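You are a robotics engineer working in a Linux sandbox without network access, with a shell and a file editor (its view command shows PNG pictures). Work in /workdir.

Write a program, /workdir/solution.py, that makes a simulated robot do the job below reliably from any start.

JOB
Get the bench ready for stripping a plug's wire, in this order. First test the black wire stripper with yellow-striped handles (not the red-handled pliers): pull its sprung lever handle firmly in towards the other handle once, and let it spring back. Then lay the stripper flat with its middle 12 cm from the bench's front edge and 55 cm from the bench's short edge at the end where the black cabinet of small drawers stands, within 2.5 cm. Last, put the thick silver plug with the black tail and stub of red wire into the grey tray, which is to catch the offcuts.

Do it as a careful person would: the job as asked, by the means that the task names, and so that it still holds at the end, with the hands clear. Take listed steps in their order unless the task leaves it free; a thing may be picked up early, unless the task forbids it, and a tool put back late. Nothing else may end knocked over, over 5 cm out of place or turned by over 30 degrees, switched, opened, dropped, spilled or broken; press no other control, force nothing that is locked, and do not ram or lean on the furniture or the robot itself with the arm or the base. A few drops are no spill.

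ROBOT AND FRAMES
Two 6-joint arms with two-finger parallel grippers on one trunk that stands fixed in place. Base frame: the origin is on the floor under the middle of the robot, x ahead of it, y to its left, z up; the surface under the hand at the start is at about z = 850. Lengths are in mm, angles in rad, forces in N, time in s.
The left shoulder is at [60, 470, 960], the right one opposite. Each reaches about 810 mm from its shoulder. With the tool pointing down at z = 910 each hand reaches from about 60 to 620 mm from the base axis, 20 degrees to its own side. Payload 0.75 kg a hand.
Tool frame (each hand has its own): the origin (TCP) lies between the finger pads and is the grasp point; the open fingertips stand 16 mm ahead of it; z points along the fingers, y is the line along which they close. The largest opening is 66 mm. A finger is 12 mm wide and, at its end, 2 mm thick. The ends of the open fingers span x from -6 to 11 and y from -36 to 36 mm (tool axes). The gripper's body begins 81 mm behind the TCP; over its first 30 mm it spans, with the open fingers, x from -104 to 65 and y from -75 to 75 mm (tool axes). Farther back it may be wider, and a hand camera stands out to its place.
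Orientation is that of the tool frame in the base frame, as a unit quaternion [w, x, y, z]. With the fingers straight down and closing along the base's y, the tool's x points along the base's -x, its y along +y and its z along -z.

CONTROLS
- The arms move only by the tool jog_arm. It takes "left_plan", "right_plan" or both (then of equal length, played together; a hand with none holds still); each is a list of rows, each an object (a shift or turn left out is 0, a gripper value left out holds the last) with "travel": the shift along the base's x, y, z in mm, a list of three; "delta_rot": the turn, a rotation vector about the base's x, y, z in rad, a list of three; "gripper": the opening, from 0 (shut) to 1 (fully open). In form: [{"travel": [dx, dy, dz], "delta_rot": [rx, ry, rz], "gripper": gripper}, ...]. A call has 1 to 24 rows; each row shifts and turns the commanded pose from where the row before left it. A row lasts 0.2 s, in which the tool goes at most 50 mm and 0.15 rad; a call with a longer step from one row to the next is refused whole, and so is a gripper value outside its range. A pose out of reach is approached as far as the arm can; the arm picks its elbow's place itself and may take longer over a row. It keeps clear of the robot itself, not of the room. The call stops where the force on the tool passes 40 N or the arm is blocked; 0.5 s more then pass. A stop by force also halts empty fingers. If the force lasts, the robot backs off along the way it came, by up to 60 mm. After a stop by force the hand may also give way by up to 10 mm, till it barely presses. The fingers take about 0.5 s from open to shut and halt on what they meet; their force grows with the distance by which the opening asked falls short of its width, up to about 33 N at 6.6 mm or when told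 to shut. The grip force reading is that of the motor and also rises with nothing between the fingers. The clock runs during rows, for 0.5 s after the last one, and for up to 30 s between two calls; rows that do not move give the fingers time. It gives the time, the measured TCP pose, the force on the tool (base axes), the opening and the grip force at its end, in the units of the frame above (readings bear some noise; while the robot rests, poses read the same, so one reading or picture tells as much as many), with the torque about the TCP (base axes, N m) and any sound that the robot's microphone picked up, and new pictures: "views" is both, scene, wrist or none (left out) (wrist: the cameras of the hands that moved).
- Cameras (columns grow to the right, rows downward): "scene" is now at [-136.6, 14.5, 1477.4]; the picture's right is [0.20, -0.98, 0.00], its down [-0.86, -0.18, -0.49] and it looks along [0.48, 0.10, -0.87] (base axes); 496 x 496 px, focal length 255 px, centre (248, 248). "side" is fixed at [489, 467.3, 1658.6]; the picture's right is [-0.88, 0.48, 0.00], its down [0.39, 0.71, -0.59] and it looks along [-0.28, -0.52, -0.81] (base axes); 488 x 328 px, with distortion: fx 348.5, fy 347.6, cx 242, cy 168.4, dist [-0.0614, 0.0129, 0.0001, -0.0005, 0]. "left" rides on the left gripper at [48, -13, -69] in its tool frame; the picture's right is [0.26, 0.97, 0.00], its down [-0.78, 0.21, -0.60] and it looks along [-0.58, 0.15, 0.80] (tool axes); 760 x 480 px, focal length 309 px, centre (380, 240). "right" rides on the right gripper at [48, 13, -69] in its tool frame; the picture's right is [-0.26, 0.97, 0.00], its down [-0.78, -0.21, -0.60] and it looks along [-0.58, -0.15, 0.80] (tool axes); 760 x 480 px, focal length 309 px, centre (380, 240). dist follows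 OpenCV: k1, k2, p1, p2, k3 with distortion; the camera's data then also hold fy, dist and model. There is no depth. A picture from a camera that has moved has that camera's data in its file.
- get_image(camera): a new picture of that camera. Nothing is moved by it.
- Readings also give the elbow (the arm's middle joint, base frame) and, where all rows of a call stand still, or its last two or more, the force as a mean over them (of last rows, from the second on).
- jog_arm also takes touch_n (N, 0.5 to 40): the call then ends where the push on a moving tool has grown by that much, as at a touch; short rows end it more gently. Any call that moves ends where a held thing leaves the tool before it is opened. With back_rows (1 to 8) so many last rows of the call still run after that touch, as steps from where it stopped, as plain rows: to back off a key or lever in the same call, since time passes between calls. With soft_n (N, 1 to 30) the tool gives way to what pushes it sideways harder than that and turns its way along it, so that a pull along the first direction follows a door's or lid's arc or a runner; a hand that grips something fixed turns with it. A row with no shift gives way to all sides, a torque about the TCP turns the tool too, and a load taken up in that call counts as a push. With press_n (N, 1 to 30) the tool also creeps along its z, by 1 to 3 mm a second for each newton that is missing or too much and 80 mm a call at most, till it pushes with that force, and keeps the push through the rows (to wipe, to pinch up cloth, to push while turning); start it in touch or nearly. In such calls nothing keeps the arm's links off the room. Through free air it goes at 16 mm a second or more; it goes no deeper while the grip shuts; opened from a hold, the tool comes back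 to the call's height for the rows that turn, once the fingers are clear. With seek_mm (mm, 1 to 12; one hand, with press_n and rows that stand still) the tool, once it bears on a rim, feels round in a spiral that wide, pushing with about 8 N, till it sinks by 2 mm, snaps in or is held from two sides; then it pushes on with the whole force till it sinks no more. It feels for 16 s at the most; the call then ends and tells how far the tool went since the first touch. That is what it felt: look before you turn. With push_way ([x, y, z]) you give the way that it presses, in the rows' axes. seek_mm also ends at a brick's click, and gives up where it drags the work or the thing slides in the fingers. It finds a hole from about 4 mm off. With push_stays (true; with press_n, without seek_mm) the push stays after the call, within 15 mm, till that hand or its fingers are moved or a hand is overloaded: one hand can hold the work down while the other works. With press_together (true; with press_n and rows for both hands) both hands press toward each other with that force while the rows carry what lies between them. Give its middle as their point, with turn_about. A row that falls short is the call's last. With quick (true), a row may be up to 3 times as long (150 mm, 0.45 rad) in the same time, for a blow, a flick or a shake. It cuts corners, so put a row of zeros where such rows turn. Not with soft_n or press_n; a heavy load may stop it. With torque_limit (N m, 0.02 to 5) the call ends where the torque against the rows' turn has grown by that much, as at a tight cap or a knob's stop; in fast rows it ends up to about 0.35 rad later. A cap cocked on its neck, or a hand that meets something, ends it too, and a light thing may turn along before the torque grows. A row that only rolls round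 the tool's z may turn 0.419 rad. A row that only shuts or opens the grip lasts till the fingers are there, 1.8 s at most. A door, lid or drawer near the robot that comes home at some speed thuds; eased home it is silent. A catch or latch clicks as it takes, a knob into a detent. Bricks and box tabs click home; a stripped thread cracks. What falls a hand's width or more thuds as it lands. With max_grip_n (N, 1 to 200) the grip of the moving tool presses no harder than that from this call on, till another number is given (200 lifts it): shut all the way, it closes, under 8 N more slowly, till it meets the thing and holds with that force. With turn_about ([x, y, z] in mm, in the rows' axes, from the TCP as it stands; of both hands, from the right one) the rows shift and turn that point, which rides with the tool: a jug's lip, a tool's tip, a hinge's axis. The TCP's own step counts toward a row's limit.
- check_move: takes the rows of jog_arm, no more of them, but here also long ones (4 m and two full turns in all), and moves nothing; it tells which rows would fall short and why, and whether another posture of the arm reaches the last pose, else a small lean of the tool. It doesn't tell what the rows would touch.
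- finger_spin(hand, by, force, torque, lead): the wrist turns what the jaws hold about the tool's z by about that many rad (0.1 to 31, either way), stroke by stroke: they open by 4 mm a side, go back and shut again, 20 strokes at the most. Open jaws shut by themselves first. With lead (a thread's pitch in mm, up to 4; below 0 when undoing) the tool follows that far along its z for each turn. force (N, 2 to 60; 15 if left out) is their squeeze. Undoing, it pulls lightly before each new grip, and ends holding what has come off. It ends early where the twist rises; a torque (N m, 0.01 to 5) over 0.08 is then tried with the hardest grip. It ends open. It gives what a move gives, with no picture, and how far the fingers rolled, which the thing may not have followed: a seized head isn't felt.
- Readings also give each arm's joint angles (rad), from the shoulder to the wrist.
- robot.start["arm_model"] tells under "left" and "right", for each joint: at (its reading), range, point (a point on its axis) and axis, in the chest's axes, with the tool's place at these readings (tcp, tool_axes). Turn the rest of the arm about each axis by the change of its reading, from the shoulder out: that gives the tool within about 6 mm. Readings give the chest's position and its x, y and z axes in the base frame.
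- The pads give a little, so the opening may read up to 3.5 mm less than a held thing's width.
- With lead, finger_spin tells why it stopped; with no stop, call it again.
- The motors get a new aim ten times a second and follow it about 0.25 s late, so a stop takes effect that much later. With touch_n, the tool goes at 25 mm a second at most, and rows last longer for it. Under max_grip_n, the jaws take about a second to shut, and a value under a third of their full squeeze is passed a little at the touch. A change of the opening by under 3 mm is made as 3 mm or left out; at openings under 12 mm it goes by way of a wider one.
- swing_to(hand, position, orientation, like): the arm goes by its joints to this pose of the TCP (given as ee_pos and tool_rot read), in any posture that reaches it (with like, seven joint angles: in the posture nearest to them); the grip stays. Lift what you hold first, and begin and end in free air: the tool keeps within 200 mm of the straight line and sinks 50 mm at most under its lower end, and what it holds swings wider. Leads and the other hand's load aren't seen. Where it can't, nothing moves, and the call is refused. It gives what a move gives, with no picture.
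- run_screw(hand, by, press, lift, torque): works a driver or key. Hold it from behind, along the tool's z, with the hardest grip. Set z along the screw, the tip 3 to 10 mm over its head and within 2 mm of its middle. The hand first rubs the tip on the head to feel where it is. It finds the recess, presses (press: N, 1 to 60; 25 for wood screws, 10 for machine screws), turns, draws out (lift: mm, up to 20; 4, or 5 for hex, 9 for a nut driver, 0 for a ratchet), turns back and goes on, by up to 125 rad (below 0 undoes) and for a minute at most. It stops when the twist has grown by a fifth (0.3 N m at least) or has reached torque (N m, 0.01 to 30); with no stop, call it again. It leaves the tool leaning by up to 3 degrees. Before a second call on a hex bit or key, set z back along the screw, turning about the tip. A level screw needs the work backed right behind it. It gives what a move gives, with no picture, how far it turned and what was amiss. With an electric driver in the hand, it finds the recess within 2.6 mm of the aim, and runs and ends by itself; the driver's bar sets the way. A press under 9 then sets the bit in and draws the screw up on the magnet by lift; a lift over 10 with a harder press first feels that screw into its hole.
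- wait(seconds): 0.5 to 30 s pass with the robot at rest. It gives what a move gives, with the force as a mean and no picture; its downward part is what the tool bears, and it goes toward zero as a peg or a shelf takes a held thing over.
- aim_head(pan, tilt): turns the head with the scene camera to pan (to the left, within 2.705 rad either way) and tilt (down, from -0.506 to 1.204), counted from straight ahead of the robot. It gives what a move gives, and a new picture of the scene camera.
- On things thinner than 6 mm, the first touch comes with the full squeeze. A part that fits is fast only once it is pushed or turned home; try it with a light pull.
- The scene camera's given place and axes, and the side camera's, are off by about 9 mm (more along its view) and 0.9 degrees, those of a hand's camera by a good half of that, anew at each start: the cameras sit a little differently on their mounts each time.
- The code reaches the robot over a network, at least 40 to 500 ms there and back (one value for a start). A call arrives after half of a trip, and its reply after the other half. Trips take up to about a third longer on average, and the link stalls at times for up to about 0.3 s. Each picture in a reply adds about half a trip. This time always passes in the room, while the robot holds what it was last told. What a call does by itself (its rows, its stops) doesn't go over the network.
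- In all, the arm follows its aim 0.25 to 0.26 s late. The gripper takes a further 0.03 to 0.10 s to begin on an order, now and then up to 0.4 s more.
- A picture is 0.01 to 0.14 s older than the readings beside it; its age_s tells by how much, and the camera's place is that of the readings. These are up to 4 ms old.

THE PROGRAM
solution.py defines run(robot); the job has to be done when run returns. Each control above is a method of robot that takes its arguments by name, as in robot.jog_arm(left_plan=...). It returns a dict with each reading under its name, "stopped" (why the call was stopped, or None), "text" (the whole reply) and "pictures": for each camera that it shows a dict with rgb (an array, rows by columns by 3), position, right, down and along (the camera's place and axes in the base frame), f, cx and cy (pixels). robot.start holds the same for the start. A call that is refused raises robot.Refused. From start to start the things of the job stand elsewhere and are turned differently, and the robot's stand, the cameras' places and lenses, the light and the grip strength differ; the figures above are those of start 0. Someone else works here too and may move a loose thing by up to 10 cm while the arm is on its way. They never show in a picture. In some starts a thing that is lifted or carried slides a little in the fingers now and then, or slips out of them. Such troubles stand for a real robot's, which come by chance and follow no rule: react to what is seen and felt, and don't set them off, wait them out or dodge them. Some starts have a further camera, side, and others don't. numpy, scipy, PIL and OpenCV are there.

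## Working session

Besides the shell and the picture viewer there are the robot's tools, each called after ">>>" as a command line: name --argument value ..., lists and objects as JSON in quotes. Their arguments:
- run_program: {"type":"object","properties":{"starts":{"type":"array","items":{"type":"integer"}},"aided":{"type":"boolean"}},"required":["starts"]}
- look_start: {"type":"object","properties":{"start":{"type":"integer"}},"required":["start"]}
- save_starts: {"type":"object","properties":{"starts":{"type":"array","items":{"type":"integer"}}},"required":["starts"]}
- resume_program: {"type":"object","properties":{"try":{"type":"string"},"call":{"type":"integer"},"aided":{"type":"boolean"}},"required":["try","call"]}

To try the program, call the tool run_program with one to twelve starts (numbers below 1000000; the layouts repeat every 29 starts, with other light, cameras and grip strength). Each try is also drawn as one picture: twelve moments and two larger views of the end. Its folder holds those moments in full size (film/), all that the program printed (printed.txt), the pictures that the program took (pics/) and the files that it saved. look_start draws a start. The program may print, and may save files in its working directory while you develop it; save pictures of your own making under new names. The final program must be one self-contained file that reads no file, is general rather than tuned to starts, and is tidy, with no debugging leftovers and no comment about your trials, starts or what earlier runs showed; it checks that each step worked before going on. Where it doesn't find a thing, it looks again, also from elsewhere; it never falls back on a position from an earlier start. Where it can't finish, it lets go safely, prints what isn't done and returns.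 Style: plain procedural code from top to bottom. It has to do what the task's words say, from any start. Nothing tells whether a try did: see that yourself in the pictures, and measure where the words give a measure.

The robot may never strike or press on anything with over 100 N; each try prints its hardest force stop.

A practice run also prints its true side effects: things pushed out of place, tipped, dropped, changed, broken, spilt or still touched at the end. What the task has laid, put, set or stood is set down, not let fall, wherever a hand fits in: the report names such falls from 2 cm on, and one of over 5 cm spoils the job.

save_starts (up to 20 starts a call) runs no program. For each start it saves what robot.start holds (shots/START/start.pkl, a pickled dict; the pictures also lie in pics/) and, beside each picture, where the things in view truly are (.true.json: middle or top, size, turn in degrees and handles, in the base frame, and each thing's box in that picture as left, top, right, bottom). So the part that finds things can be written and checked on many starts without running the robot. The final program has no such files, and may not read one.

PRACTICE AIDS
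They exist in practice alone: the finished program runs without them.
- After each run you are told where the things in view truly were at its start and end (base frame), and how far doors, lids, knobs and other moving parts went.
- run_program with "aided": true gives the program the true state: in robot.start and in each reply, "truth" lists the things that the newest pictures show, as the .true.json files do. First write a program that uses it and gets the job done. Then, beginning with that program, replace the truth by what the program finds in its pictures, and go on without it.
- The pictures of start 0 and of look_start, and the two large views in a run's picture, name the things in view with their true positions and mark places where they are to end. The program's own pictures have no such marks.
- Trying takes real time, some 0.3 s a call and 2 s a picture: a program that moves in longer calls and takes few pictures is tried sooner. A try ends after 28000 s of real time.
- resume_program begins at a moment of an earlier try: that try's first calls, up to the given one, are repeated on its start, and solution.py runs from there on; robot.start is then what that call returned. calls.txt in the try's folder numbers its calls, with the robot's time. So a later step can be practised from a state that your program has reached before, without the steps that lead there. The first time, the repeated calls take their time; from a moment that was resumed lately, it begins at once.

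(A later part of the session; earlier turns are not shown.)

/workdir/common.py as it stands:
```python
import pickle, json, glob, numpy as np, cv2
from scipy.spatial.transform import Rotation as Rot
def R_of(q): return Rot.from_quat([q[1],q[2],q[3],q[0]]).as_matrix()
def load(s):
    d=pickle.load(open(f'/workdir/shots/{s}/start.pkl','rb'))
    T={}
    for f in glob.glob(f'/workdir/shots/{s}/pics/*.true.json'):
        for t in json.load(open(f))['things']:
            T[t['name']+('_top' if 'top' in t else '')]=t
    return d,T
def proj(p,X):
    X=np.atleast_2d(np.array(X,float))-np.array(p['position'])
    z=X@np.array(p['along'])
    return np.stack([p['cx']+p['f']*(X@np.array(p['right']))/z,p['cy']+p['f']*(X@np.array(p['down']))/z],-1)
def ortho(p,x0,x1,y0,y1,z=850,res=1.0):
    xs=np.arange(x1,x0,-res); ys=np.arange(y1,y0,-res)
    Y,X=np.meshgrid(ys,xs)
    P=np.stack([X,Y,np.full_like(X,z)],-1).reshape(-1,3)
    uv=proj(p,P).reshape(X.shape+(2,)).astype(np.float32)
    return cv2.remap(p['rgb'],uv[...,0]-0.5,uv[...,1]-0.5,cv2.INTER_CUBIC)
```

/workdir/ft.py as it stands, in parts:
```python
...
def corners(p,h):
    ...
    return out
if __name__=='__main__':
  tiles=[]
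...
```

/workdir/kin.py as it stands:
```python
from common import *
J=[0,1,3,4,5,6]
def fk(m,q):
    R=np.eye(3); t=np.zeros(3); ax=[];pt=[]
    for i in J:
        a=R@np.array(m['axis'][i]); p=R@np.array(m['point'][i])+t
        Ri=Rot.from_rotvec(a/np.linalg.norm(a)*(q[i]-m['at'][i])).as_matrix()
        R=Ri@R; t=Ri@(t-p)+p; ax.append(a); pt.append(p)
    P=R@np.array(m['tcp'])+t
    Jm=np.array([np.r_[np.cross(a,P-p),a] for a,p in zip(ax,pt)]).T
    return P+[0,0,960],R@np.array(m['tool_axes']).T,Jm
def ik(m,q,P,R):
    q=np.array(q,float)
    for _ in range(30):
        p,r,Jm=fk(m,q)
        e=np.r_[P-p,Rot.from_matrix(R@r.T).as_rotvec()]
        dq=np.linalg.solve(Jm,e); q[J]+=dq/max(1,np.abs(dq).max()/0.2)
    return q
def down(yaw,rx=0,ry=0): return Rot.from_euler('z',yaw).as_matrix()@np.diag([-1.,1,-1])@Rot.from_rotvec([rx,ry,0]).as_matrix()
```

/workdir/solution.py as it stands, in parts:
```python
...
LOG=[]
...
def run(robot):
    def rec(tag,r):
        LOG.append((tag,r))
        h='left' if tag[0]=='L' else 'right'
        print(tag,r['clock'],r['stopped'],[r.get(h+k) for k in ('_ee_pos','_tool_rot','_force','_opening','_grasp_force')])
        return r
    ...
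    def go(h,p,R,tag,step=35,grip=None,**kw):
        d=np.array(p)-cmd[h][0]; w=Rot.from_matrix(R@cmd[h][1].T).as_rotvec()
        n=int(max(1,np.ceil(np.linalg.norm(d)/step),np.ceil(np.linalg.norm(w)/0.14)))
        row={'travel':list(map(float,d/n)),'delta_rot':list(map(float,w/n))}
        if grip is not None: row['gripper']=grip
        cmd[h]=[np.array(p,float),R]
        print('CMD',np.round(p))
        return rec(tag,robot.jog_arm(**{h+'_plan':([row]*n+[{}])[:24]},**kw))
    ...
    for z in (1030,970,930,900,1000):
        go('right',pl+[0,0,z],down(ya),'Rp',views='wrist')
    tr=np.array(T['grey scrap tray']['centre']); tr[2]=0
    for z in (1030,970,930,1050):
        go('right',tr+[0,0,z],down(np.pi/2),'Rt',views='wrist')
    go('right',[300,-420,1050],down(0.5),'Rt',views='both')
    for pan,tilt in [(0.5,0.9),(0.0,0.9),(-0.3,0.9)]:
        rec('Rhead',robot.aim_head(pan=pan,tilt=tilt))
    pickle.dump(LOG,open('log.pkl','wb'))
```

View /workdir/o.png

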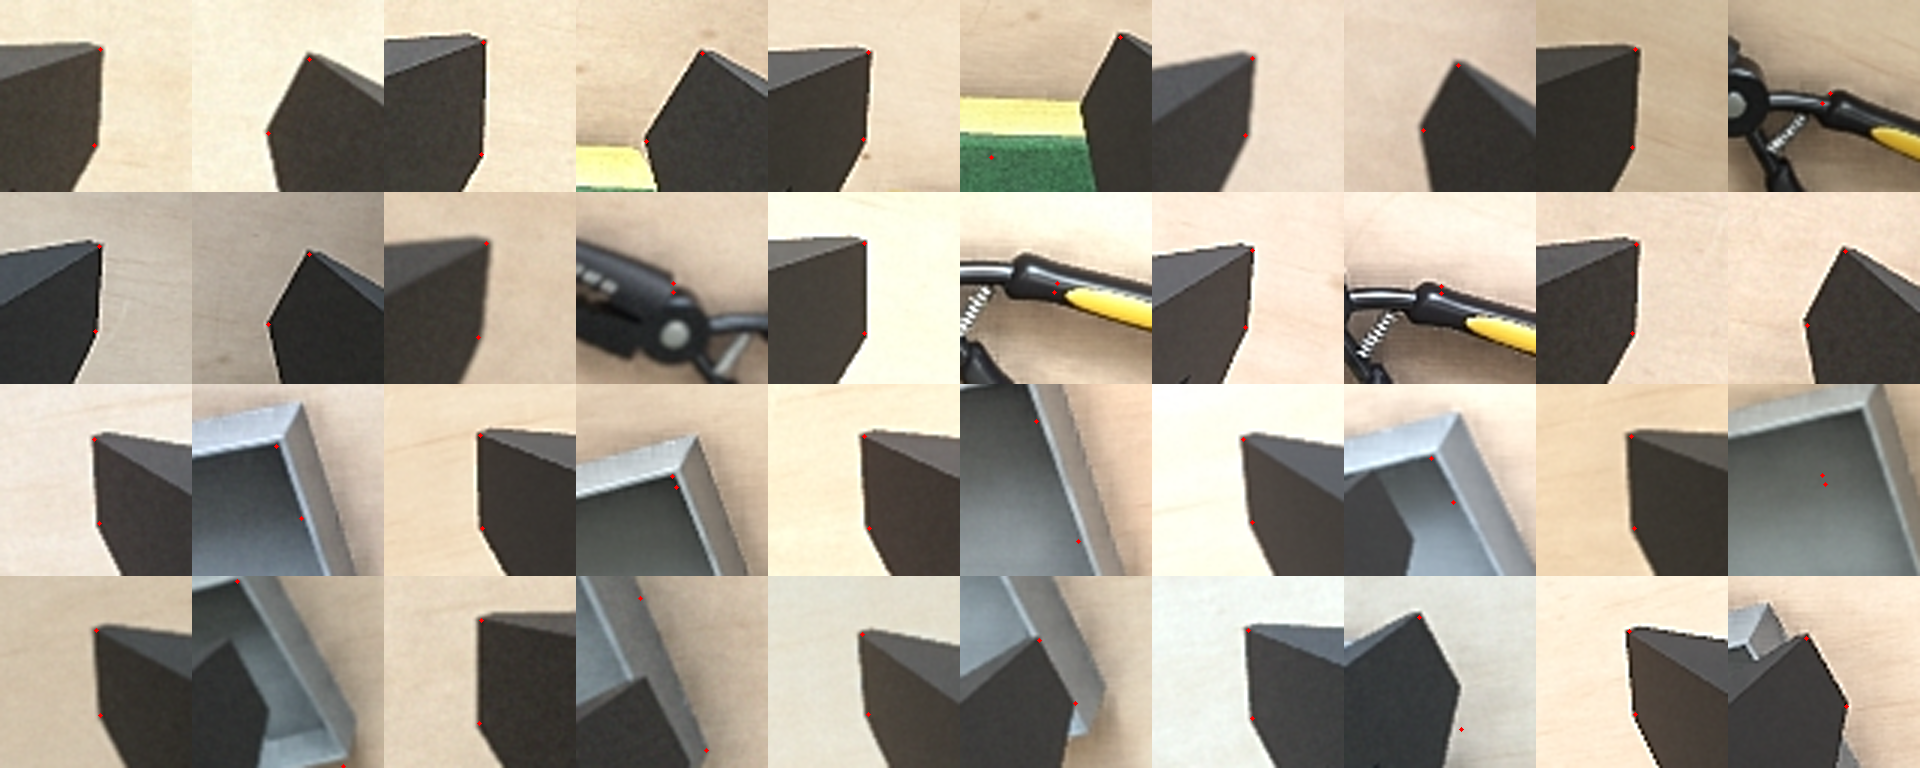

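```bash
cd /workdir; cat > ft2.py <<'E'
from ft import *
from scipy.optimize import least_squares
from scipy.ndimage import map_coordinates
def toolcam(d,h,t):
    p=d['pictures'][h]; R=R_of(d[h+'_tool_rot']); c={k:R.T@p[k] for k in('right','down','along')}
    c.update(f=p['f'],cx=380,cy=240,position=np.array([48,-13 if h=='left' else 13,-69.])+t); return c
C=np.array([[8,-33,16],[-1.5,-33,16],[8,33,16],[-1.5,33,16.]])
obs=[]
for s in range(40):
    d,T=load(s); p=d['pictures']['left']; c=corners(p,'left')
    r=least_squares(lambda t:(proj(toolcam(d,'left',t),C)-c).ravel(),np.zeros(3))
    if np.abs(r.fun).max()<2.5:
        m=(cv2.GaussianBlur(p['rgb'].max(2),(0,0),0.7)<125).astype(np.uint8)
        cs=np.vstack([k[:,0] for k in cv2.findContours(m,cv2.RETR_LIST,cv2.CHAIN_APPROX_NONE)[0]])+.5
        E=[]
        for k,dr in enumerate([(-1,0.03),(-.5,.86),(.9,.45),(.2,.98)]):
            v=cs-c[k]; dr=np.array(dr)/np.linalg.norm(dr); t=v@dr; n=v@[-dr[1],dr[0]]
            q=cs[(t>12)&(t<70)&(abs(n)<4+.15*t)]
            E.append(q)
        obs.append((s,d,c,E,r.x))
print(len(obs),'mean t',np.mean([o[4] for o in obs],0),'sd',np.std([o[4] for o in obs],0))
def model(x):
    return np.array([[x[0],33,16],[x[1],33,16],[x[2],33,-14],[x[3],x[4],16],[x[5],x[6],-14]])
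def res(x):
    M=model(x); o=[]
    for i,(s,d,c,E,t0) in enumerate(obs):
        t=x[7+3*i:10+3*i]; cam=toolcam(d,'left',t)
        for j,sg in enumerate((-1,1)):
            uv=proj(cam,M*[1,sg,1]); o.append((uv[:2]-c[2*j:2*j+2]).ravel()*2)
            for q,(a,b) in ((E[2*j],(3,4)),(E[2*j+1],(1,2))):
                dr=uv[b]-uv[a]; n=np.array([-dr[1],dr[0]])/np.linalg.norm(dr); o.append((q[::6]-uv[a])@n)
        o.append(t/4)
    return np.concatenate(o+[[(x[3]-x[0])*3]])
x=least_squares(res,np.r_[8,-1.5,-10,8,35,15,45,np.ravel([o[4] for o in obs])],loss='soft_l1')
print(model(x.x).round(2),np.median(abs(x.fun))); t=x.x[7:].reshape(-1,3); print(t.mean(0),t.std(0),abs(t).max(0))
E
python3 ft2.py
```

```text
21 mean t [ 1.   0.7 -0.1] sd [4.8 2.8 5.8]
[[  7.2  33.   16. ]
 [ -2.3  33.   16. ]
 [ -8.4  33.  -14. ]
 [  7.2  33.9  16. ]
 [ 13.6  46.7 -14. ]] 0.5735692605558539
[0.1 1.  0.3] [4.7 2.7 5.6] [ 9.8  5.9 17.5]
```

```bash
cd /workdir; cat > fr.py <<'E'
from kin import *
import io, contextlib
from scipy.optimize import least_squares
np.set_printoptions(precision=2,suppress=True,linewidth=220)
for s in (0,3,8,12):
    L=pickle.load(open(f'runs/005_start{s}/log.pkl','rb'))
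    class Fake:
        start=L[0][1]; i=0; plans=[]
        def jog_arm(s,**k): s.i+=1; s.plans.append((k,L[s.i][1])); return L[s.i][1]
        def aim_head(s,**k): s.i+=1; return L[s.i][1]
    src=open(f'runs/005_start{s}/solution.py').read().replace("pickle.dump(LOG,open('log.pkl','wb'))","pass")
    ns={}; exec(src,ns); F=Fake()
    with contextlib.redirect_stdout(io.StringIO()): ns['run'](F)
    st=L[0][1]
    for h in ('left','right') if s in(0,3) else ('left',):
        m=st['arm_model'][h]; cmd=[np.array(st[h+'_ee_pos']),down(0)]; prev=np.array(st[h+'_joint angles']); rec=[]
        for k,r in F.plans:
            if h+'_plan' not in k: continue
            for row in k[h+'_plan']:
                cmd=[cmd[0]+row.get('travel',0),Rot.from_rotvec(row.get('delta_rot',[0,0,0])).as_matrix()@cmd[1]]
            q=np.array(r[h+'_joint angles']); Jm=fk(m,q)[2]
            tau=Jm.T@np.r_[np.array(r[h+'_force'])/1000,r[h+'_ft_torque']]
            qm=ik(m,q,np.array(r[h+'_ee_pos']),R_of(r[h+'_tool_rot']))
            rec.append((cmd,qm,tau,(q-prev)[J],ik(m,q,*cmd),np.linalg.inv(Jm))); prev=q
        def lag(x): return np.array([(qc-qm)[J]+Ji@np.r_[x[:3],0,0,0] for c,qm,tau,mv,qc,Ji in rec])
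        tau=np.array([r[2] for r in rec])
        x=least_squares(lambda x:((lag(x)+tau*x[3:9])*1000).ravel(),np.r_[0,0,0,[.01]*6]).x
        e=(lag(x)+tau*x[3:9])*1000
        print(s,h,'cmd offset',x[:3],'compliance mrad/Nm',x[3:9]*1000,'res',e.std(0),'mean',e.mean(0))
        if s in (0,3):
          for r,l in zip(rec,lag(x)): print('   mv',(r[3]*1000).round().astype(int),'lag',(l*1000).round().astype(int),'tau',r[2],'q',r[1][[1,3]])
E
python3 fr.py
```

```text
0 left cmd offset [2.69 1.1  5.66] compliance mrad/Nm [ 4.99  2.08  1.57 -5.56 -2.55 47.5 ] res [ 4.52 13.52  3.69  4.51  6.54  5.76] mean [-2.06 -6.16 -5.53 -8.09 -5.9   3.  ]
   mv [ -302  -337   503    19  -143 -1871] lag [ -5 -25   3  -9 -12  -5] tau [ 0.31 -0.3  -4.74  0.21 -2.65  0.04] q [-0.13  1.82]
   mv [  48   47  124    0 -199   40] lag [  0   4   3  -7 -11   4] tau [-0.44 -1.81 -2.02 -0.43  0.06 -0.06] q [-0.08  1.95]
   mv [  12   53   82    0 -136    9] lag [ 0  9 -5 -8 -8  8] tau [-0.27 -2.01 -2.1  -0.32  0.08 -0.09] q [-0.03  2.03]
   mv [   0   48   52    2 -101    0] lag [ -1   8  -1  -8 -11   5] tau [-0.07 -2.18 -2.47 -0.16 -0.16 -0.07] q [0.02 2.08]
   mv [  2 -43 -82   0 166   3] lag [ -1 -24 -14 -10  -6   5] tau [-0.2   2.62  2.17 -0.2  -0.44 -0.06] q [-0.03  2.  ]
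   mv [-117  -65   91    2  -35 -115] lag [ -5 -25   5 -10 -14  -2] tau [ 0.22 -0.26 -4.59  0.34 -2.47  0.08] q [-0.09  2.09]
   mv [ 99  42 -65  -2   0  98] lag [ 3  3 -9 -8 -6  8] tau [-0.03  0.97  4.63 -0.14  2.14 -0.04] q [-0.05  2.03]
   mv [-16  30 -35   0   7 -16] lag [ -3   4 -11  -8  -6  -1] tau [0.37 1.27 4.85 0.16 2.15 0.03] q [-0.02  1.99]
   mv [ 42 -33  60   0  -7  40] lag [  2 -26   4  -8 -11   7] tau [-0.25 -0.04 -4.53 -0.15 -2.63 -0.02] q [-0.05  2.05]
   mv [ -85  108 -135  106  180 -110] lag [ -5   4 -12  -6  -7  -5] tau [ 0.47  1.01  4.69 -0.19  2.11  0.04] q [0.06 1.91]
   mv [ 141 -171  210 -253 -341  234] lag [  1 -24   8 -16 -20  13] tau [ 0.06 -0.28 -4.85 -0.15 -2.65  0.04] q [-0.11  2.13]
   mv [  32  167 -203  -35  332   21] lag [  2   7 -14 -15   0  13] tau [-0.54  0.81  4.78  0.28  2.3  -0.01] q [0.05 1.92]
   mv [-241 -150  199  433 -299 -419] lag [ -4 -22   3  -4 -14   1] tau [-0.49 -0.11 -4.94  0.32 -2.76 -0.02] q [-0.1   2.12]
   mv [ 125   26 -143 -248  205  -96] lag [  4   4  -9 -14 -11   8] tau [-0.33  0.82  4.62 -0.11  2.23  0.09] q [-0.07  1.98]
   mv [ 53   2  14  -1 -16 918] lag [  2 -17  -1 -10  -7   8] tau [-0.64 -0.25 -4.16 -0.26 -2.36 -0.04] q [-0.07  1.99]
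   mv [ 171  -59  -23  -20   73 1227] lag [ -4 -16 -17  -3   9  -1] tau [-0.42  2.5   2.01 -0.12 -0.6   0.03] q [-0.13  1.97]
   mv [  77  -19  140   -1 -127   79] lag [ -4 -20   4   0  -4  -4] tau [-0.46 -0.34 -4.8  -0.18 -2.56  0.02] q [-0.15  2.11]
   mv [ -63   83 -239  -12  138  455] lag [-20   9 -18   4   9 -13] tau [0.33 1.26 5.29 0.38 2.49 0.02] q [-0.06  1.87]
   mv [ -917  -268   241    29    43 -1436] lag [ -1  -6 -11 -10   3   1] tau [ 0.17  0.59 -0.08  0.04 -0.91 -0.01] q [-0.33  2.11]
   mv [-267   -4  201    4 -195 -274] lag [ -2  -1  -3 -10  -7   2] tau [ 0.19 -0.75 -3.38  0.26 -1.24  0.03] q [-0.34  2.31]
   mv [-227  -45  186    1 -128 -231] lag [  2  -1  -1  -9 -19   7] tau [ 0.08 -0.44 -4.3   0.1  -2.12  0.01] q [-0.38  2.5 ]
   mv [ 615  -82 -462   -5  517  627] lag [  5  11 -11 -10   1   7] tau [-0.25  0.83  4.45 -0.22  1.54 -0.04] q [-0.46  2.04]
0 right cmd offset [4.04 0.15 3.75] compliance mrad/Nm [  3.25  -1.77   0.97  26.47  -2.02 128.66] res [ 1.03 16.4   7.96  2.7   5.5   2.41] mean [ -1.98 -12.44  -9.56  -8.86 -11.98   0.8 ]
   mv [ -231   483  -815    15   349 -1930] lag [ -2  11 -32  -8  -3  -5] tau [ 0.11  3.97  6.84 -0.07  6.15  0.04] q [0.74 0.53]
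   mv [   0  -33  326    0 -257   -4] lag [ -2 -38  -4 -10 -19  -7] tau [-0.14 -2.31 -7.72  0.01 -6.44  0.03] q [0.71 0.85]
   mv [   0   -2  121    0 -127   -1] lag [ -2 -33   2  -9 -22  -6] tau [ 0.04 -2.04 -6.66  0.06 -5.05  0.04] q [0.71 0.97]
   mv [  0   2  83   0 -95  -2] lag [ -1 -17 -11 -11 -14  -2] tau [-0.13 -1.76 -5.35  0.02 -3.73  0.04] q [0.71 1.06]
   mv [   0  -11 -336    0  334    0] lag [ -1  -5 -12 -11 -12   0] tau [ 0.24  3.77  6.9  -0.01  5.25 -0.02] q [0.7  0.72]
   mv [ -99 -499  713    0 -201   33] lag [ -4 -26   3 -10 -19   2] tau [ 0.13 -0.84 -5.93  0.13 -3.75  0.02] q [0.2  1.44]
   mv [  -2    0  170    0 -192    0] lag [ -3   1  -2  -8 -20  -2] tau [ 0.28 -1.81 -3.68  0.19 -1.43  0.03] q [0.2  1.61]
   mv [   0   23   89    0 -126   -4] lag [ -3  15  -4  -7 -17   2] tau [-0.1  -2.66 -2.43 -0.05 -0.09 -0.  ] q [0.22 1.69]
   mv [   0  -30 -299    0  374    6] lag [ -3 -21 -21  -9  -9   1] tau [-0.16  3.43  2.33 -0.14 -0.46 -0.01] q [0.19 1.4 ]
   mv [-372 -541  561    4  -58  693] lag [  0 -12   5 -12 -11  10] tau [ 0.05 -0.09 -4.63  0.13 -3.16 -0.04] q [-0.35  1.96]
3 left cmd offset [0.36 2.06 4.81] compliance mrad/Nm [ 5.13  3.33  2.11 -4.   -1.89  5.42] res [ 4.82 13.82  3.7   4.95  5.28  6.56] mean [-0.7  -6.04 -4.89 -5.36 -5.45  2.41]
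   mv [ -377  -221   337    14   -91 -1946] lag [ -4 -26   6  -6 -10  -6] tau [ 0.27  0.12 -3.96  0.23 -2.2   0.05] q [-0.16  1.85]
   mv [  54   33  139    0 -201   51] lag [  3   2   6  -4 -12   2] tau [-0.35 -1.5  -2.11 -0.36 -0.06 -0.07] q [-0.12  1.99]
   mv [  14   54   82    0 -136   14] lag [  3   4   5  -4 -12   3] tau [-0.28 -1.57 -1.67 -0.32  0.22 -0.09] q [-0.07  2.07]
   mv [   3   49   56    2 -105    0] lag [ -1   4   6  -4 -13   0] tau [-0.27 -1.82 -2.22 -0.3  -0.08 -0.08] q [-0.02  2.13]
   mv [  2 -47 -80   0 163   3] lag [ -1 -25 -12  -6   0  -1] tau [-0.15  2.51  2.16 -0.23 -0.49 -0.07] q [-0.07  2.05]
   mv [-136  -33   54    1  -28 -134] lag [ -6 -24   5  -8 -13  -5] tau [ 0.3  -0.17 -4.23  0.28 -2.24  0.01] q [-0.1  2.1]
   mv [119   8 -23  -1  -2 117] lag [  1   6 -15  -7  -8   1] tau [-0.35  0.91  4.64 -0.32  2.89 -0.03] q [-0.09  2.08]
   mv [ -7  37 -38   0   2  -7] lag [ -7   4 -16  -5  -3  -8] tau [0.32 0.99 4.71 0.19 2.63 0.02] q [-0.05  2.04]
   mv [ 21 -44  65   0  -7  21] lag [  3 -26   0  -6  -5   3] tau [-0.45 -0.19 -4.33 -0.34 -2.32 -0.07] q [-0.1   2.11]
   mv [ -53  131 -156   64  193  -75] lag [ -3   5 -16  -4   5  -1] tau [0.58 0.94 4.86 0.   2.16 0.04] q [0.03 1.95]
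   mv [  88 -208  239 -150 -382  146] lag [  6 -22   5 -20 -12  18] tau [-0.17 -0.25 -4.37 -0.15 -2.25  0.03] q [-0.17  2.19]
   mv [  90  161 -179 -136  311  135] lag [  2   3 -11 -11  -2   1] tau [-0.64  0.73  4.14  0.24  1.84  0.01] q [-0.01  2.01]
   mv [-289  -79  113  490 -175 -498] lag [ -6 -29   6   1 -14  -1] tau [-0.46 -0.06 -4.18  0.29 -2.22 -0.01] q [-0.09  2.12]
   mv [ 152   -1  -99 -270  131  -63] lag [  1 -13  -6  -8  -8  -2] tau [-0.21  1.41  2.78 -0.01  0.55  0.07] q [-0.09  2.03]
   mv [ 41 -26  28   5 -16 904] lag [  4 -20   0  -7  -4   7] tau [-0.18 -0.3  -4.58  0.03 -2.39 -0.  ] q [-0.12  2.05]
   mv [ 170 -105    6  -16   88 1219] lag [ -4 -18  -8   0   4   2] tau [-0.48  1.43  0.63 -0.21 -1.01 -0.01] q [-0.22  2.06]
   mv [  61  -47  168   -1 -124   61] lag [  2  -9   2  -1 -10   8] tau [-0.25 -0.16 -4.12 -0.11 -2.12 -0.02] q [-0.27  2.23]
   mv [ -28  115 -255  -11  125  494] lag [-15   6 -12   7   1  -7] tau [ 0.17  1.13  4.33  0.24  1.77 -0.03] q [-0.16  1.97]
   mv [ -873  -173   133    23    48 -1395] lag [  4  13 -19  -5   3   9] tau [0.3  0.74 3.65 0.1  1.32 0.  ] q [-0.33  2.11]
   mv [-265   47  157    5 -206 -272] lag [ 6 11 -5 -8 -5 15] tau [-0.   -1.32 -1.75  0.06  0.25  0.01] q [-0.28  2.26]
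   mv [-218   -3  155    2 -147 -218] lag [ 1  8 -5 -9 -7  7] tau [ 0.26 -1.15 -2.23  0.28 -0.16  0.04] q [-0.29  2.42]
   mv [ 577 -173 -371   -5  546  590] lag [  9   3 -15  -6   1   9] tau [-0.38  0.91  2.95 -0.27  0.56 -0.01] q [-0.46  2.05]
3 right cmd offset [5.04 0.54 3.59] compliance mrad/Nm [ 0.87  3.55 -0.43 17.84 -4.26 78.89] res [ 3.41 13.83  8.41  2.94  9.78  3.71] mean [-2.99 -9.62 -6.4  -5.38 -5.64  1.59]
   mv [  -77   -36   160    15  -100 -1208] lag [ -8 -24  -6  -6 -12  -5] tau [ 0.11 -1.2  -6.11  0.02 -4.96  0.03] q [0.53 0.94]
   mv [  -1   -7  210    0 -202   -5] lag [ -6 -26  -1  -6 -16  -3] tau [-0.38 -1.69 -6.27 -0.16 -4.28  0.05] q [0.52 1.14]
   mv [   0    0  111    2 -126   -2] lag [ -6  -5 -13  -6 -11  -2] tau [ 0.1  -1.1  -3.62 -0.01 -2.13 -0.01] q [0.52 1.26]
   mv [  0   7  51   0 -82  -2] lag [ -5  16 -10  -7 -10  -1] tau [ 0.12 -2.7  -2.14 -0.01 -0.14  0.03] q [0.53 1.31]
   mv [  -2  -11 -237    0  291    4] lag [ -4 -24 -24  -8   2   0] tau [-0.02  3.17  1.72 -0.11 -0.47 -0.01] q [0.52 1.07]
   mv [-355 -220  216    0    4 -789] lag [ -3 -21   0  -7 -16  -1] tau [ 0.37  0.04 -4.87  0.31 -4.27  0.06] q [0.3  1.29]
   mv [   0   -2  176    0 -183   -4] lag [ -2  -2  -3  -8 -26  -1] tau [ 0.36 -1.58 -3.8   0.23 -1.7   0.05] q [0.3  1.46]
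   mv [   0   13   96    0 -126    0] lag [ -2  21 -12  -6 -20  -1] tau [ 0.44 -2.34 -2.21  0.26 -0.14  0.03] q [0.31 1.56]
   mv [  -1  -11 -333    0  379    2] lag [  0 -18 -11  -8 -16   3] tau [ 0.05  3.16  2.42  0.03 -0.16 -0.  ] q [0.3  1.23]
   mv [-472 -665  730    2 -103  592] lag [  4   4   3  -8 -22  14] tau [ 0.45 -0.2  -3.64  0.36 -2.61 -0.04] q [-0.36  1.96]
8 left cmd offset [ 2.41 -0.16  3.83] compliance mrad/Nm [ 3.84  3.48  1.43 -8.16 -2.04 59.1 ] res [ 3.74 15.32  4.02  4.52  6.41  6.42] mean [-1.9  -6.87 -7.25 -5.79 -7.37  1.89]
12 left cmd offset [3.47 1.27 4.99] compliance mrad/Nm [  1.72   1.22   1.41 -15.21  -1.36  67.02] res [ 2.92 17.54  3.35  3.72  5.13  4.58] mean [-1.76 -7.65 -7.66 -5.84 -8.46  2.67]
```

```bash
cd /workdir; cat > ft3.py <<'E'
from kp import *
from scipy.ndimage import map_coordinates
EDGES=[((7.2,34,16),(13.6,46.7,-14),-1),((7.2,33,16),(-2.3,33,16),1),((-2.3,33,16),(-8.4,33,-14),1)]
def mount(d,h,p):
    R=R_of(d[h+'_tool_rot']); A=np.array([p['right'],p['down'],p['along']])@R
    c0=np.array([48,-13 if h=='left' else 13,-69.])
    def pr(X): 
        Y=X@A.T; return Y[...,:2]/Y[...,2:]*p['f']+[p['cx'],p['cy']]
    pts=[];nrm=[]
    for sg in (-1,1):
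        inside=pr(np.array([2.4,33*sg,8])-c0)
        for a,b,_ in EDGES:
            a=np.array(a)*[1,sg,1]; b=np.array(b)*[1,sg,1]
            ua,ub=pr(a-c0),pr(b-c0); n=np.array([ub[1]-ua[1],ua[0]-ub[0]]); n/=np.linalg.norm(n)
            if n@(inside-ua)>0: n=-n
            for t in np.linspace(0.08,0.92,10): pts.append(a+t*(b-a)); nrm.append(n)
    pts=np.array(pts); nrm=np.array(nrm)
    g=np.log(cv2.GaussianBlur(p['rgb'].astype(np.float32).mean(2),(0,0),0.8)+25)
    best=c0
    for span,step,w in ((18,1.5,4),(3,0.5,2),(0.75,0.15,1.0)):
        a=np.arange(-span,span+1e-6,step); G=best+np.stack(np.meshgrid(a,a,a),-1).reshape(-1,3)
        uv=(pr(pts[None]-G[:,None])-0.5).astype(np.float32)
        f=lambda q: cv2.remap(g,q.astype(np.float32),None,cv2.INTER_LINEAR)
        sc=np.tanh((f(uv+w*nrm)-f(uv-w*nrm))/0.8).mean(1)
        best=G[sc.argmax()]
    return best,sc.max(),pr(pts-best)
if __name__=='__main__':
  np.set_printoptions(precision=1,suppress=True,linewidth=220)
  tiles=[]; import time; t0=time.time()
  for h in ('left','right'):
    for s in range(40):
        d,T=load(s); p=d['pictures'][h]; c,sc,uv=mount(d,h,p)
        im=p['rgb'][...,::-1].copy()
        for q in uv: cv2.circle(im,tuple(q.astype(int)),2,(0,0,255),-1)
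        im=cv2.resize(im[100:340,160:600],(240,130),interpolation=cv2.INTER_AREA); cv2.putText(im,f'{s} {sc:.2f}',(80,120),0,.5,(255,0,0),2); tiles.append(im)
  print((time.time()-t0)/80)
  cv2.imwrite('o.png',np.vstack([np.hstack(tiles[i:i+8]) for i in range(0,80,8)]))
  for s in (0,3,8,12):
    L=pickle.load(open(f'runs/005_start{s}/log.pkl','rb'))
    for h in('left','right'):
        o=np.array([np.r_[mount(r,h,r['pictures'][h])[:2]] for t,r in L if h in r['pictures']])
        g=o[o[:,3]>0.4]; print(s,h,len(o),len(g),g.mean(0),g.std(0).round(2))
E
python3 ft3.py
```

```text
0.058044958114624026
0 left 23 21 [ 41.9 -12.4 -69.5   0.5] [0.1 0.1 0.1 0. ]
0 right 11 11 [ 48.8  15.  -66.4   0.6] [0.1 0.1 0.1 0. ]
3 left 23 20 [ 54.2 -14.2 -72.7   0.5] [0.1 0.2 0.5 0. ]
3 right 11 7 [ 50.5  17.  -68.4   0.4] [0.1 0.  0.1 0. ]
8 left 23 22 [ 51.5 -15.9 -80.6   0.6] [0.1 0.1 0.1 0. ]
8 right 11 8 [ 45.   12.9 -70.9   0.5] [0.1 0.2 0.5 0.1]
12 left 23 23 [ 46.9  -7.8 -69.3   0.6] [0.1 0.1 0.1 0. ]
12 right 11 11 [ 41.5   8.2 -60.1   0.6] [0.  0.1 0.1 0. ]
```

View /workdir/o.png

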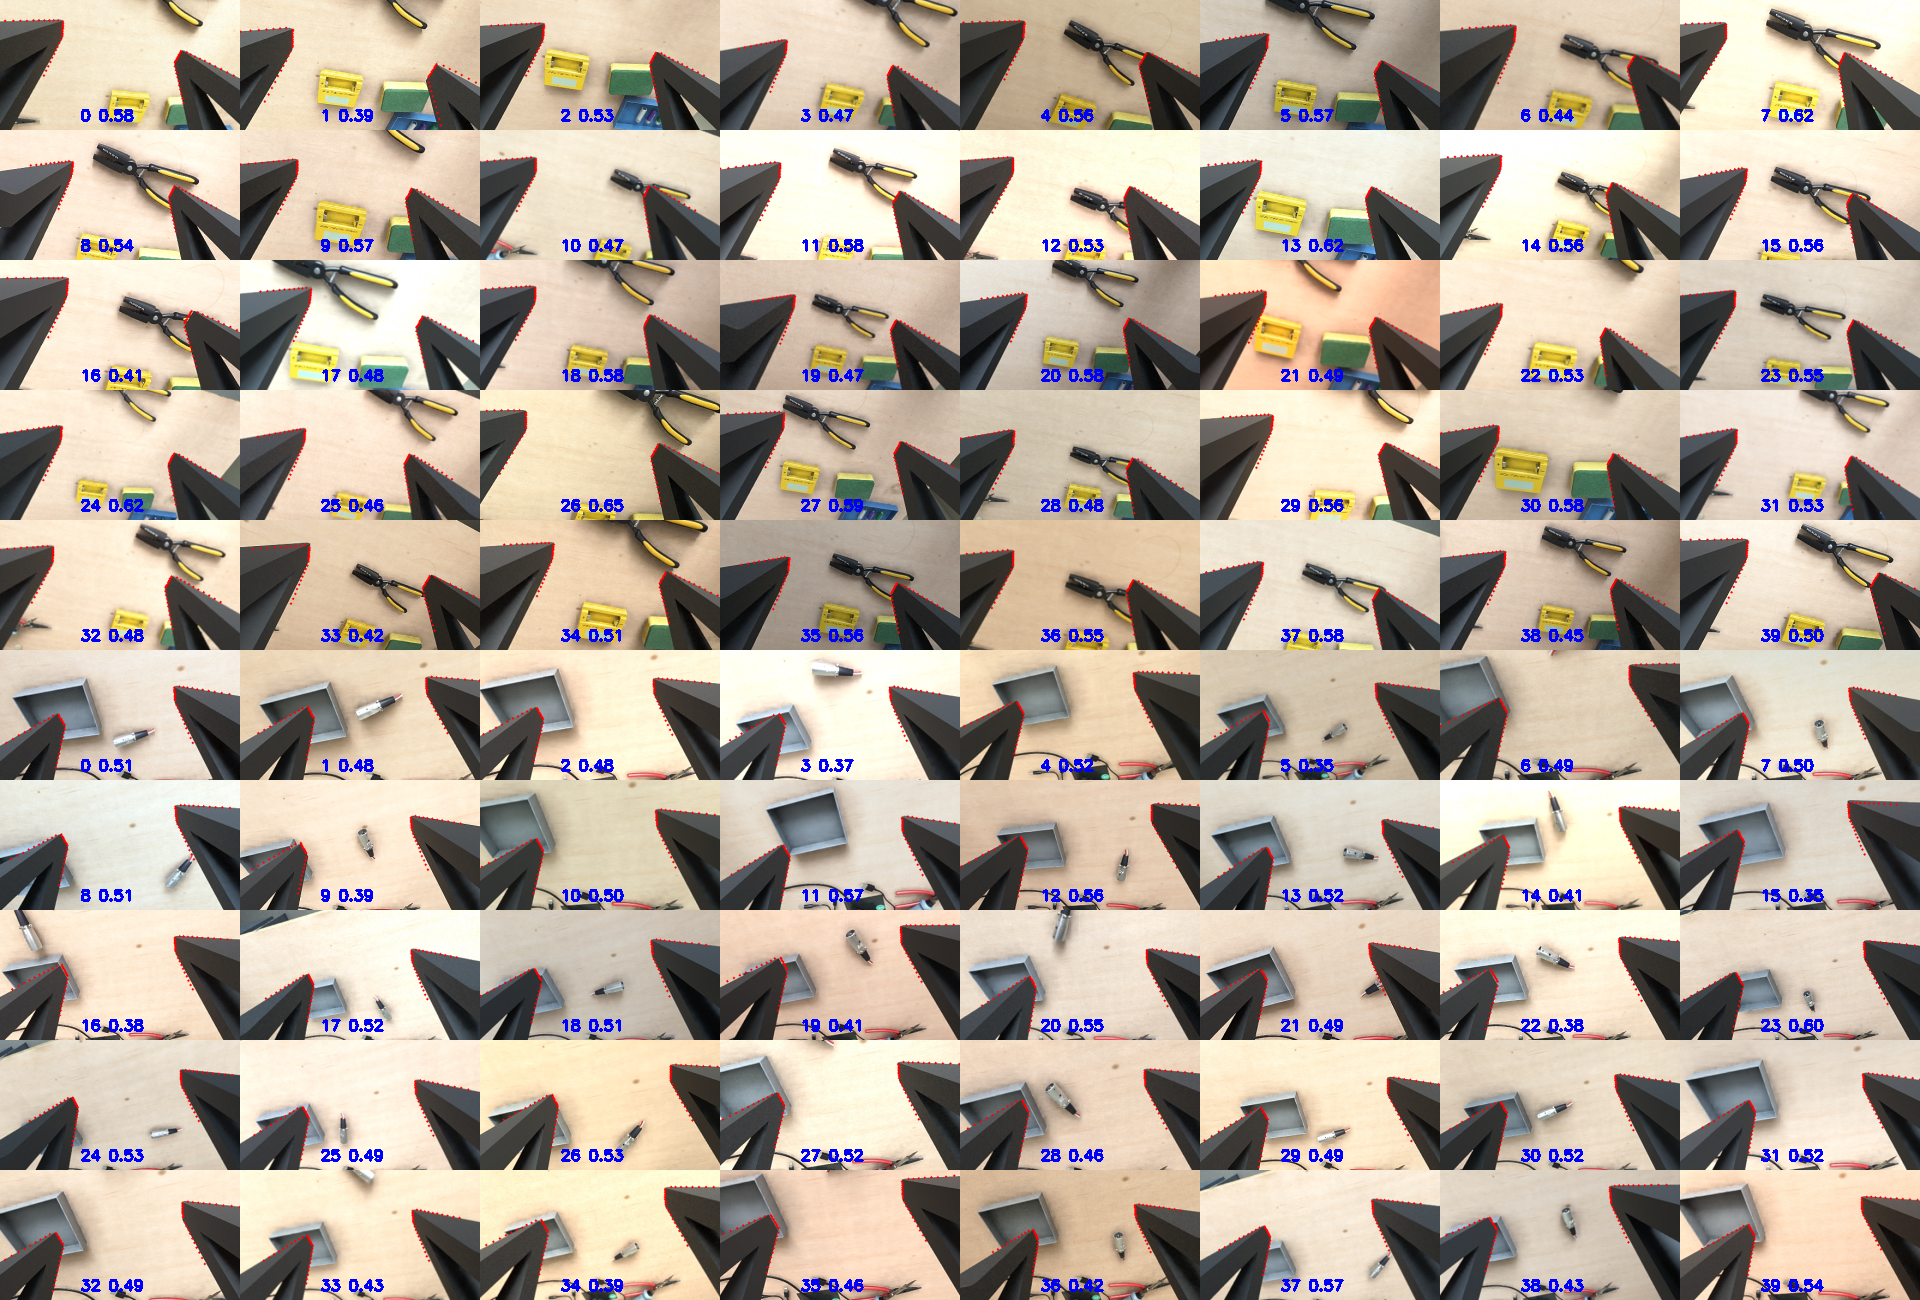

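```bash
cd /workdir; cat > ft4.py <<'E'
from ft3 import *
from scipy.optimize import least_squares
from scipy.sparse import lil_matrix
np.set_printoptions(precision=2,suppress=True,linewidth=220)
def pts(m):
    # m: per finger: upper tip (x,y), upper far (x,y), inner tip x hi, x lo, lower far (x,y)
    o=[]
    for sg,k in ((-1,m[:8]),(1,m[8:])):
        o+=[((k[0],sg*k[1],16),(k[2],sg*k[3],-14)),((k[4],sg*33,16),(k[5],sg*33,16)),((k[5],sg*33,16),(k[6],sg*k[7],-14))]
    return np.array(o,float)
m=np.array([7.2,34,13.6,46.7,7.2,-2.3,-8.4,33]*2)
I=[]
for h in('left','right'):
    for s in range(40):
        d,T=load(s); p=d['pictures'][h]; c,sc,_=mount(d,h,p)
        I.append(dict(A=np.array([p['right'],p['down'],p['along']])@R_of(d[h+'_tool_rot']),c=np.r_[c,0,0,0],c0=np.array([48,-13 if h=='left' else 13,-69.]),g=cv2.GaussianBlur(p['rgb'].astype(np.float32).mean(2),(0,0),0.8)))
def pr(i,c,X):
    Y=(X-c[:3])@Rot.from_rotvec(np.radians(c[3:])).as_matrix()@i['A'].T; return Y[...,:2]/Y[...,2:]*308.8+[380,240]
for it,W in enumerate((9,5,3)):
    for i in I:
        uv=pr(i,i['c'],pts(m)); i['o']=[]
        for e,(a,b) in enumerate(uv):
            n=np.array([b[1]-a[1],a[0]-b[0]]); n/=np.linalg.norm(n)
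            if n@(pr(i,i['c'],np.array([2.4,33*(-1 if e<3 else 1),8]))-a)>0: n=-n
            for t in np.linspace(.15,.85,5):
                s=np.arange(-W,W+.01,.2); q=a+t*(b-a)+np.outer(s,n)
                gr=np.gradient(map_coordinates(i['g'],(q-.5).T[::-1],order=3,prefilter=False))
                if gr.max()>4 and 0<gr.argmax()<len(s)-1: i['o'].append((e,*q[gr.argmax()]))
        i['o']=np.array(i['o'])
    def res(x):
        P=pts(x[:16]); o=[]
        for j,i in enumerate(I):
            c=x[16+6*j:22+6*j]; uv=pr(i,c,P)[i['o'][:,0].astype(int)]; dr=uv[:,1]-uv[:,0]; v=i['o'][:,1:]-uv[:,0]
            o+=[(dr[:,0]*v[:,1]-dr[:,1]*v[:,0])/np.hypot(*dr.T)/0.4,(c[:3]-i['c0'])/5,c[3:]/0.5]
        return np.concatenate(o+[[(x[0]-x[4])*3,(x[8]-x[12])*3,(x[1]-34.5),(x[9]-34.5)]])
    x0=np.r_[m,np.ravel([i['c'] for i in I])]; n=len(res(x0)); sp=lil_matrix((n,len(x0)),dtype=int); sp[:,:16]=1; k=0
    for j,i in enumerate(I): sp[k:k+len(i['o'])+6,16+6*j:22+6*j]=1; k+=len(i['o'])+6
    r=least_squares(res,x0,jac_sparsity=sp,loss='soft_l1',max_nfev=40); m=r.x[:16]
    for j,i in enumerate(I): i['c']=r.x[16+6*j:22+6*j]
    C=np.array([i['c']-np.r_[i['c0'],0,0,0] for i in I])
    print(m.reshape(2,8),np.median(abs(r.fun)),C.mean(0),C.std(0))
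E
python3 ft4.py
```

```text
[[  7.3   34.82  13.54  47.41   7.3   -2.63 -12.79  35.69]
 [  7.37  34.56  13.47  47.62   7.37  -2.62 -12.88  35.73]] 0.23269725162288776 [-0.81 -0.06 -0.07  0.01 -0.03  0.  ] [4.74 2.99 5.31 0.29 0.28 0.36]
[[  7.77  34.91  14.09  47.25   7.77  -2.11 -12.32  35.69]
 [  7.84  34.7   14.04  47.45   7.84  -2.1  -12.42  35.76]] 0.18337860077842907 [-0.32 -0.07 -0.07  0.01 -0.03 -0.01] [4.72 3.06 5.29 0.29 0.29 0.42]
[[  7.96  34.73  14.21  47.22   7.96  -1.98 -12.16  35.67]
 [  7.95  34.75  14.18  47.39   7.95  -1.97 -12.28  35.75]] 0.12161445956045643 [-0.19 -0.07 -0.07  0.01 -0.03 -0.01] [4.72 3.06 5.3  0.29 0.29 0.43]
```

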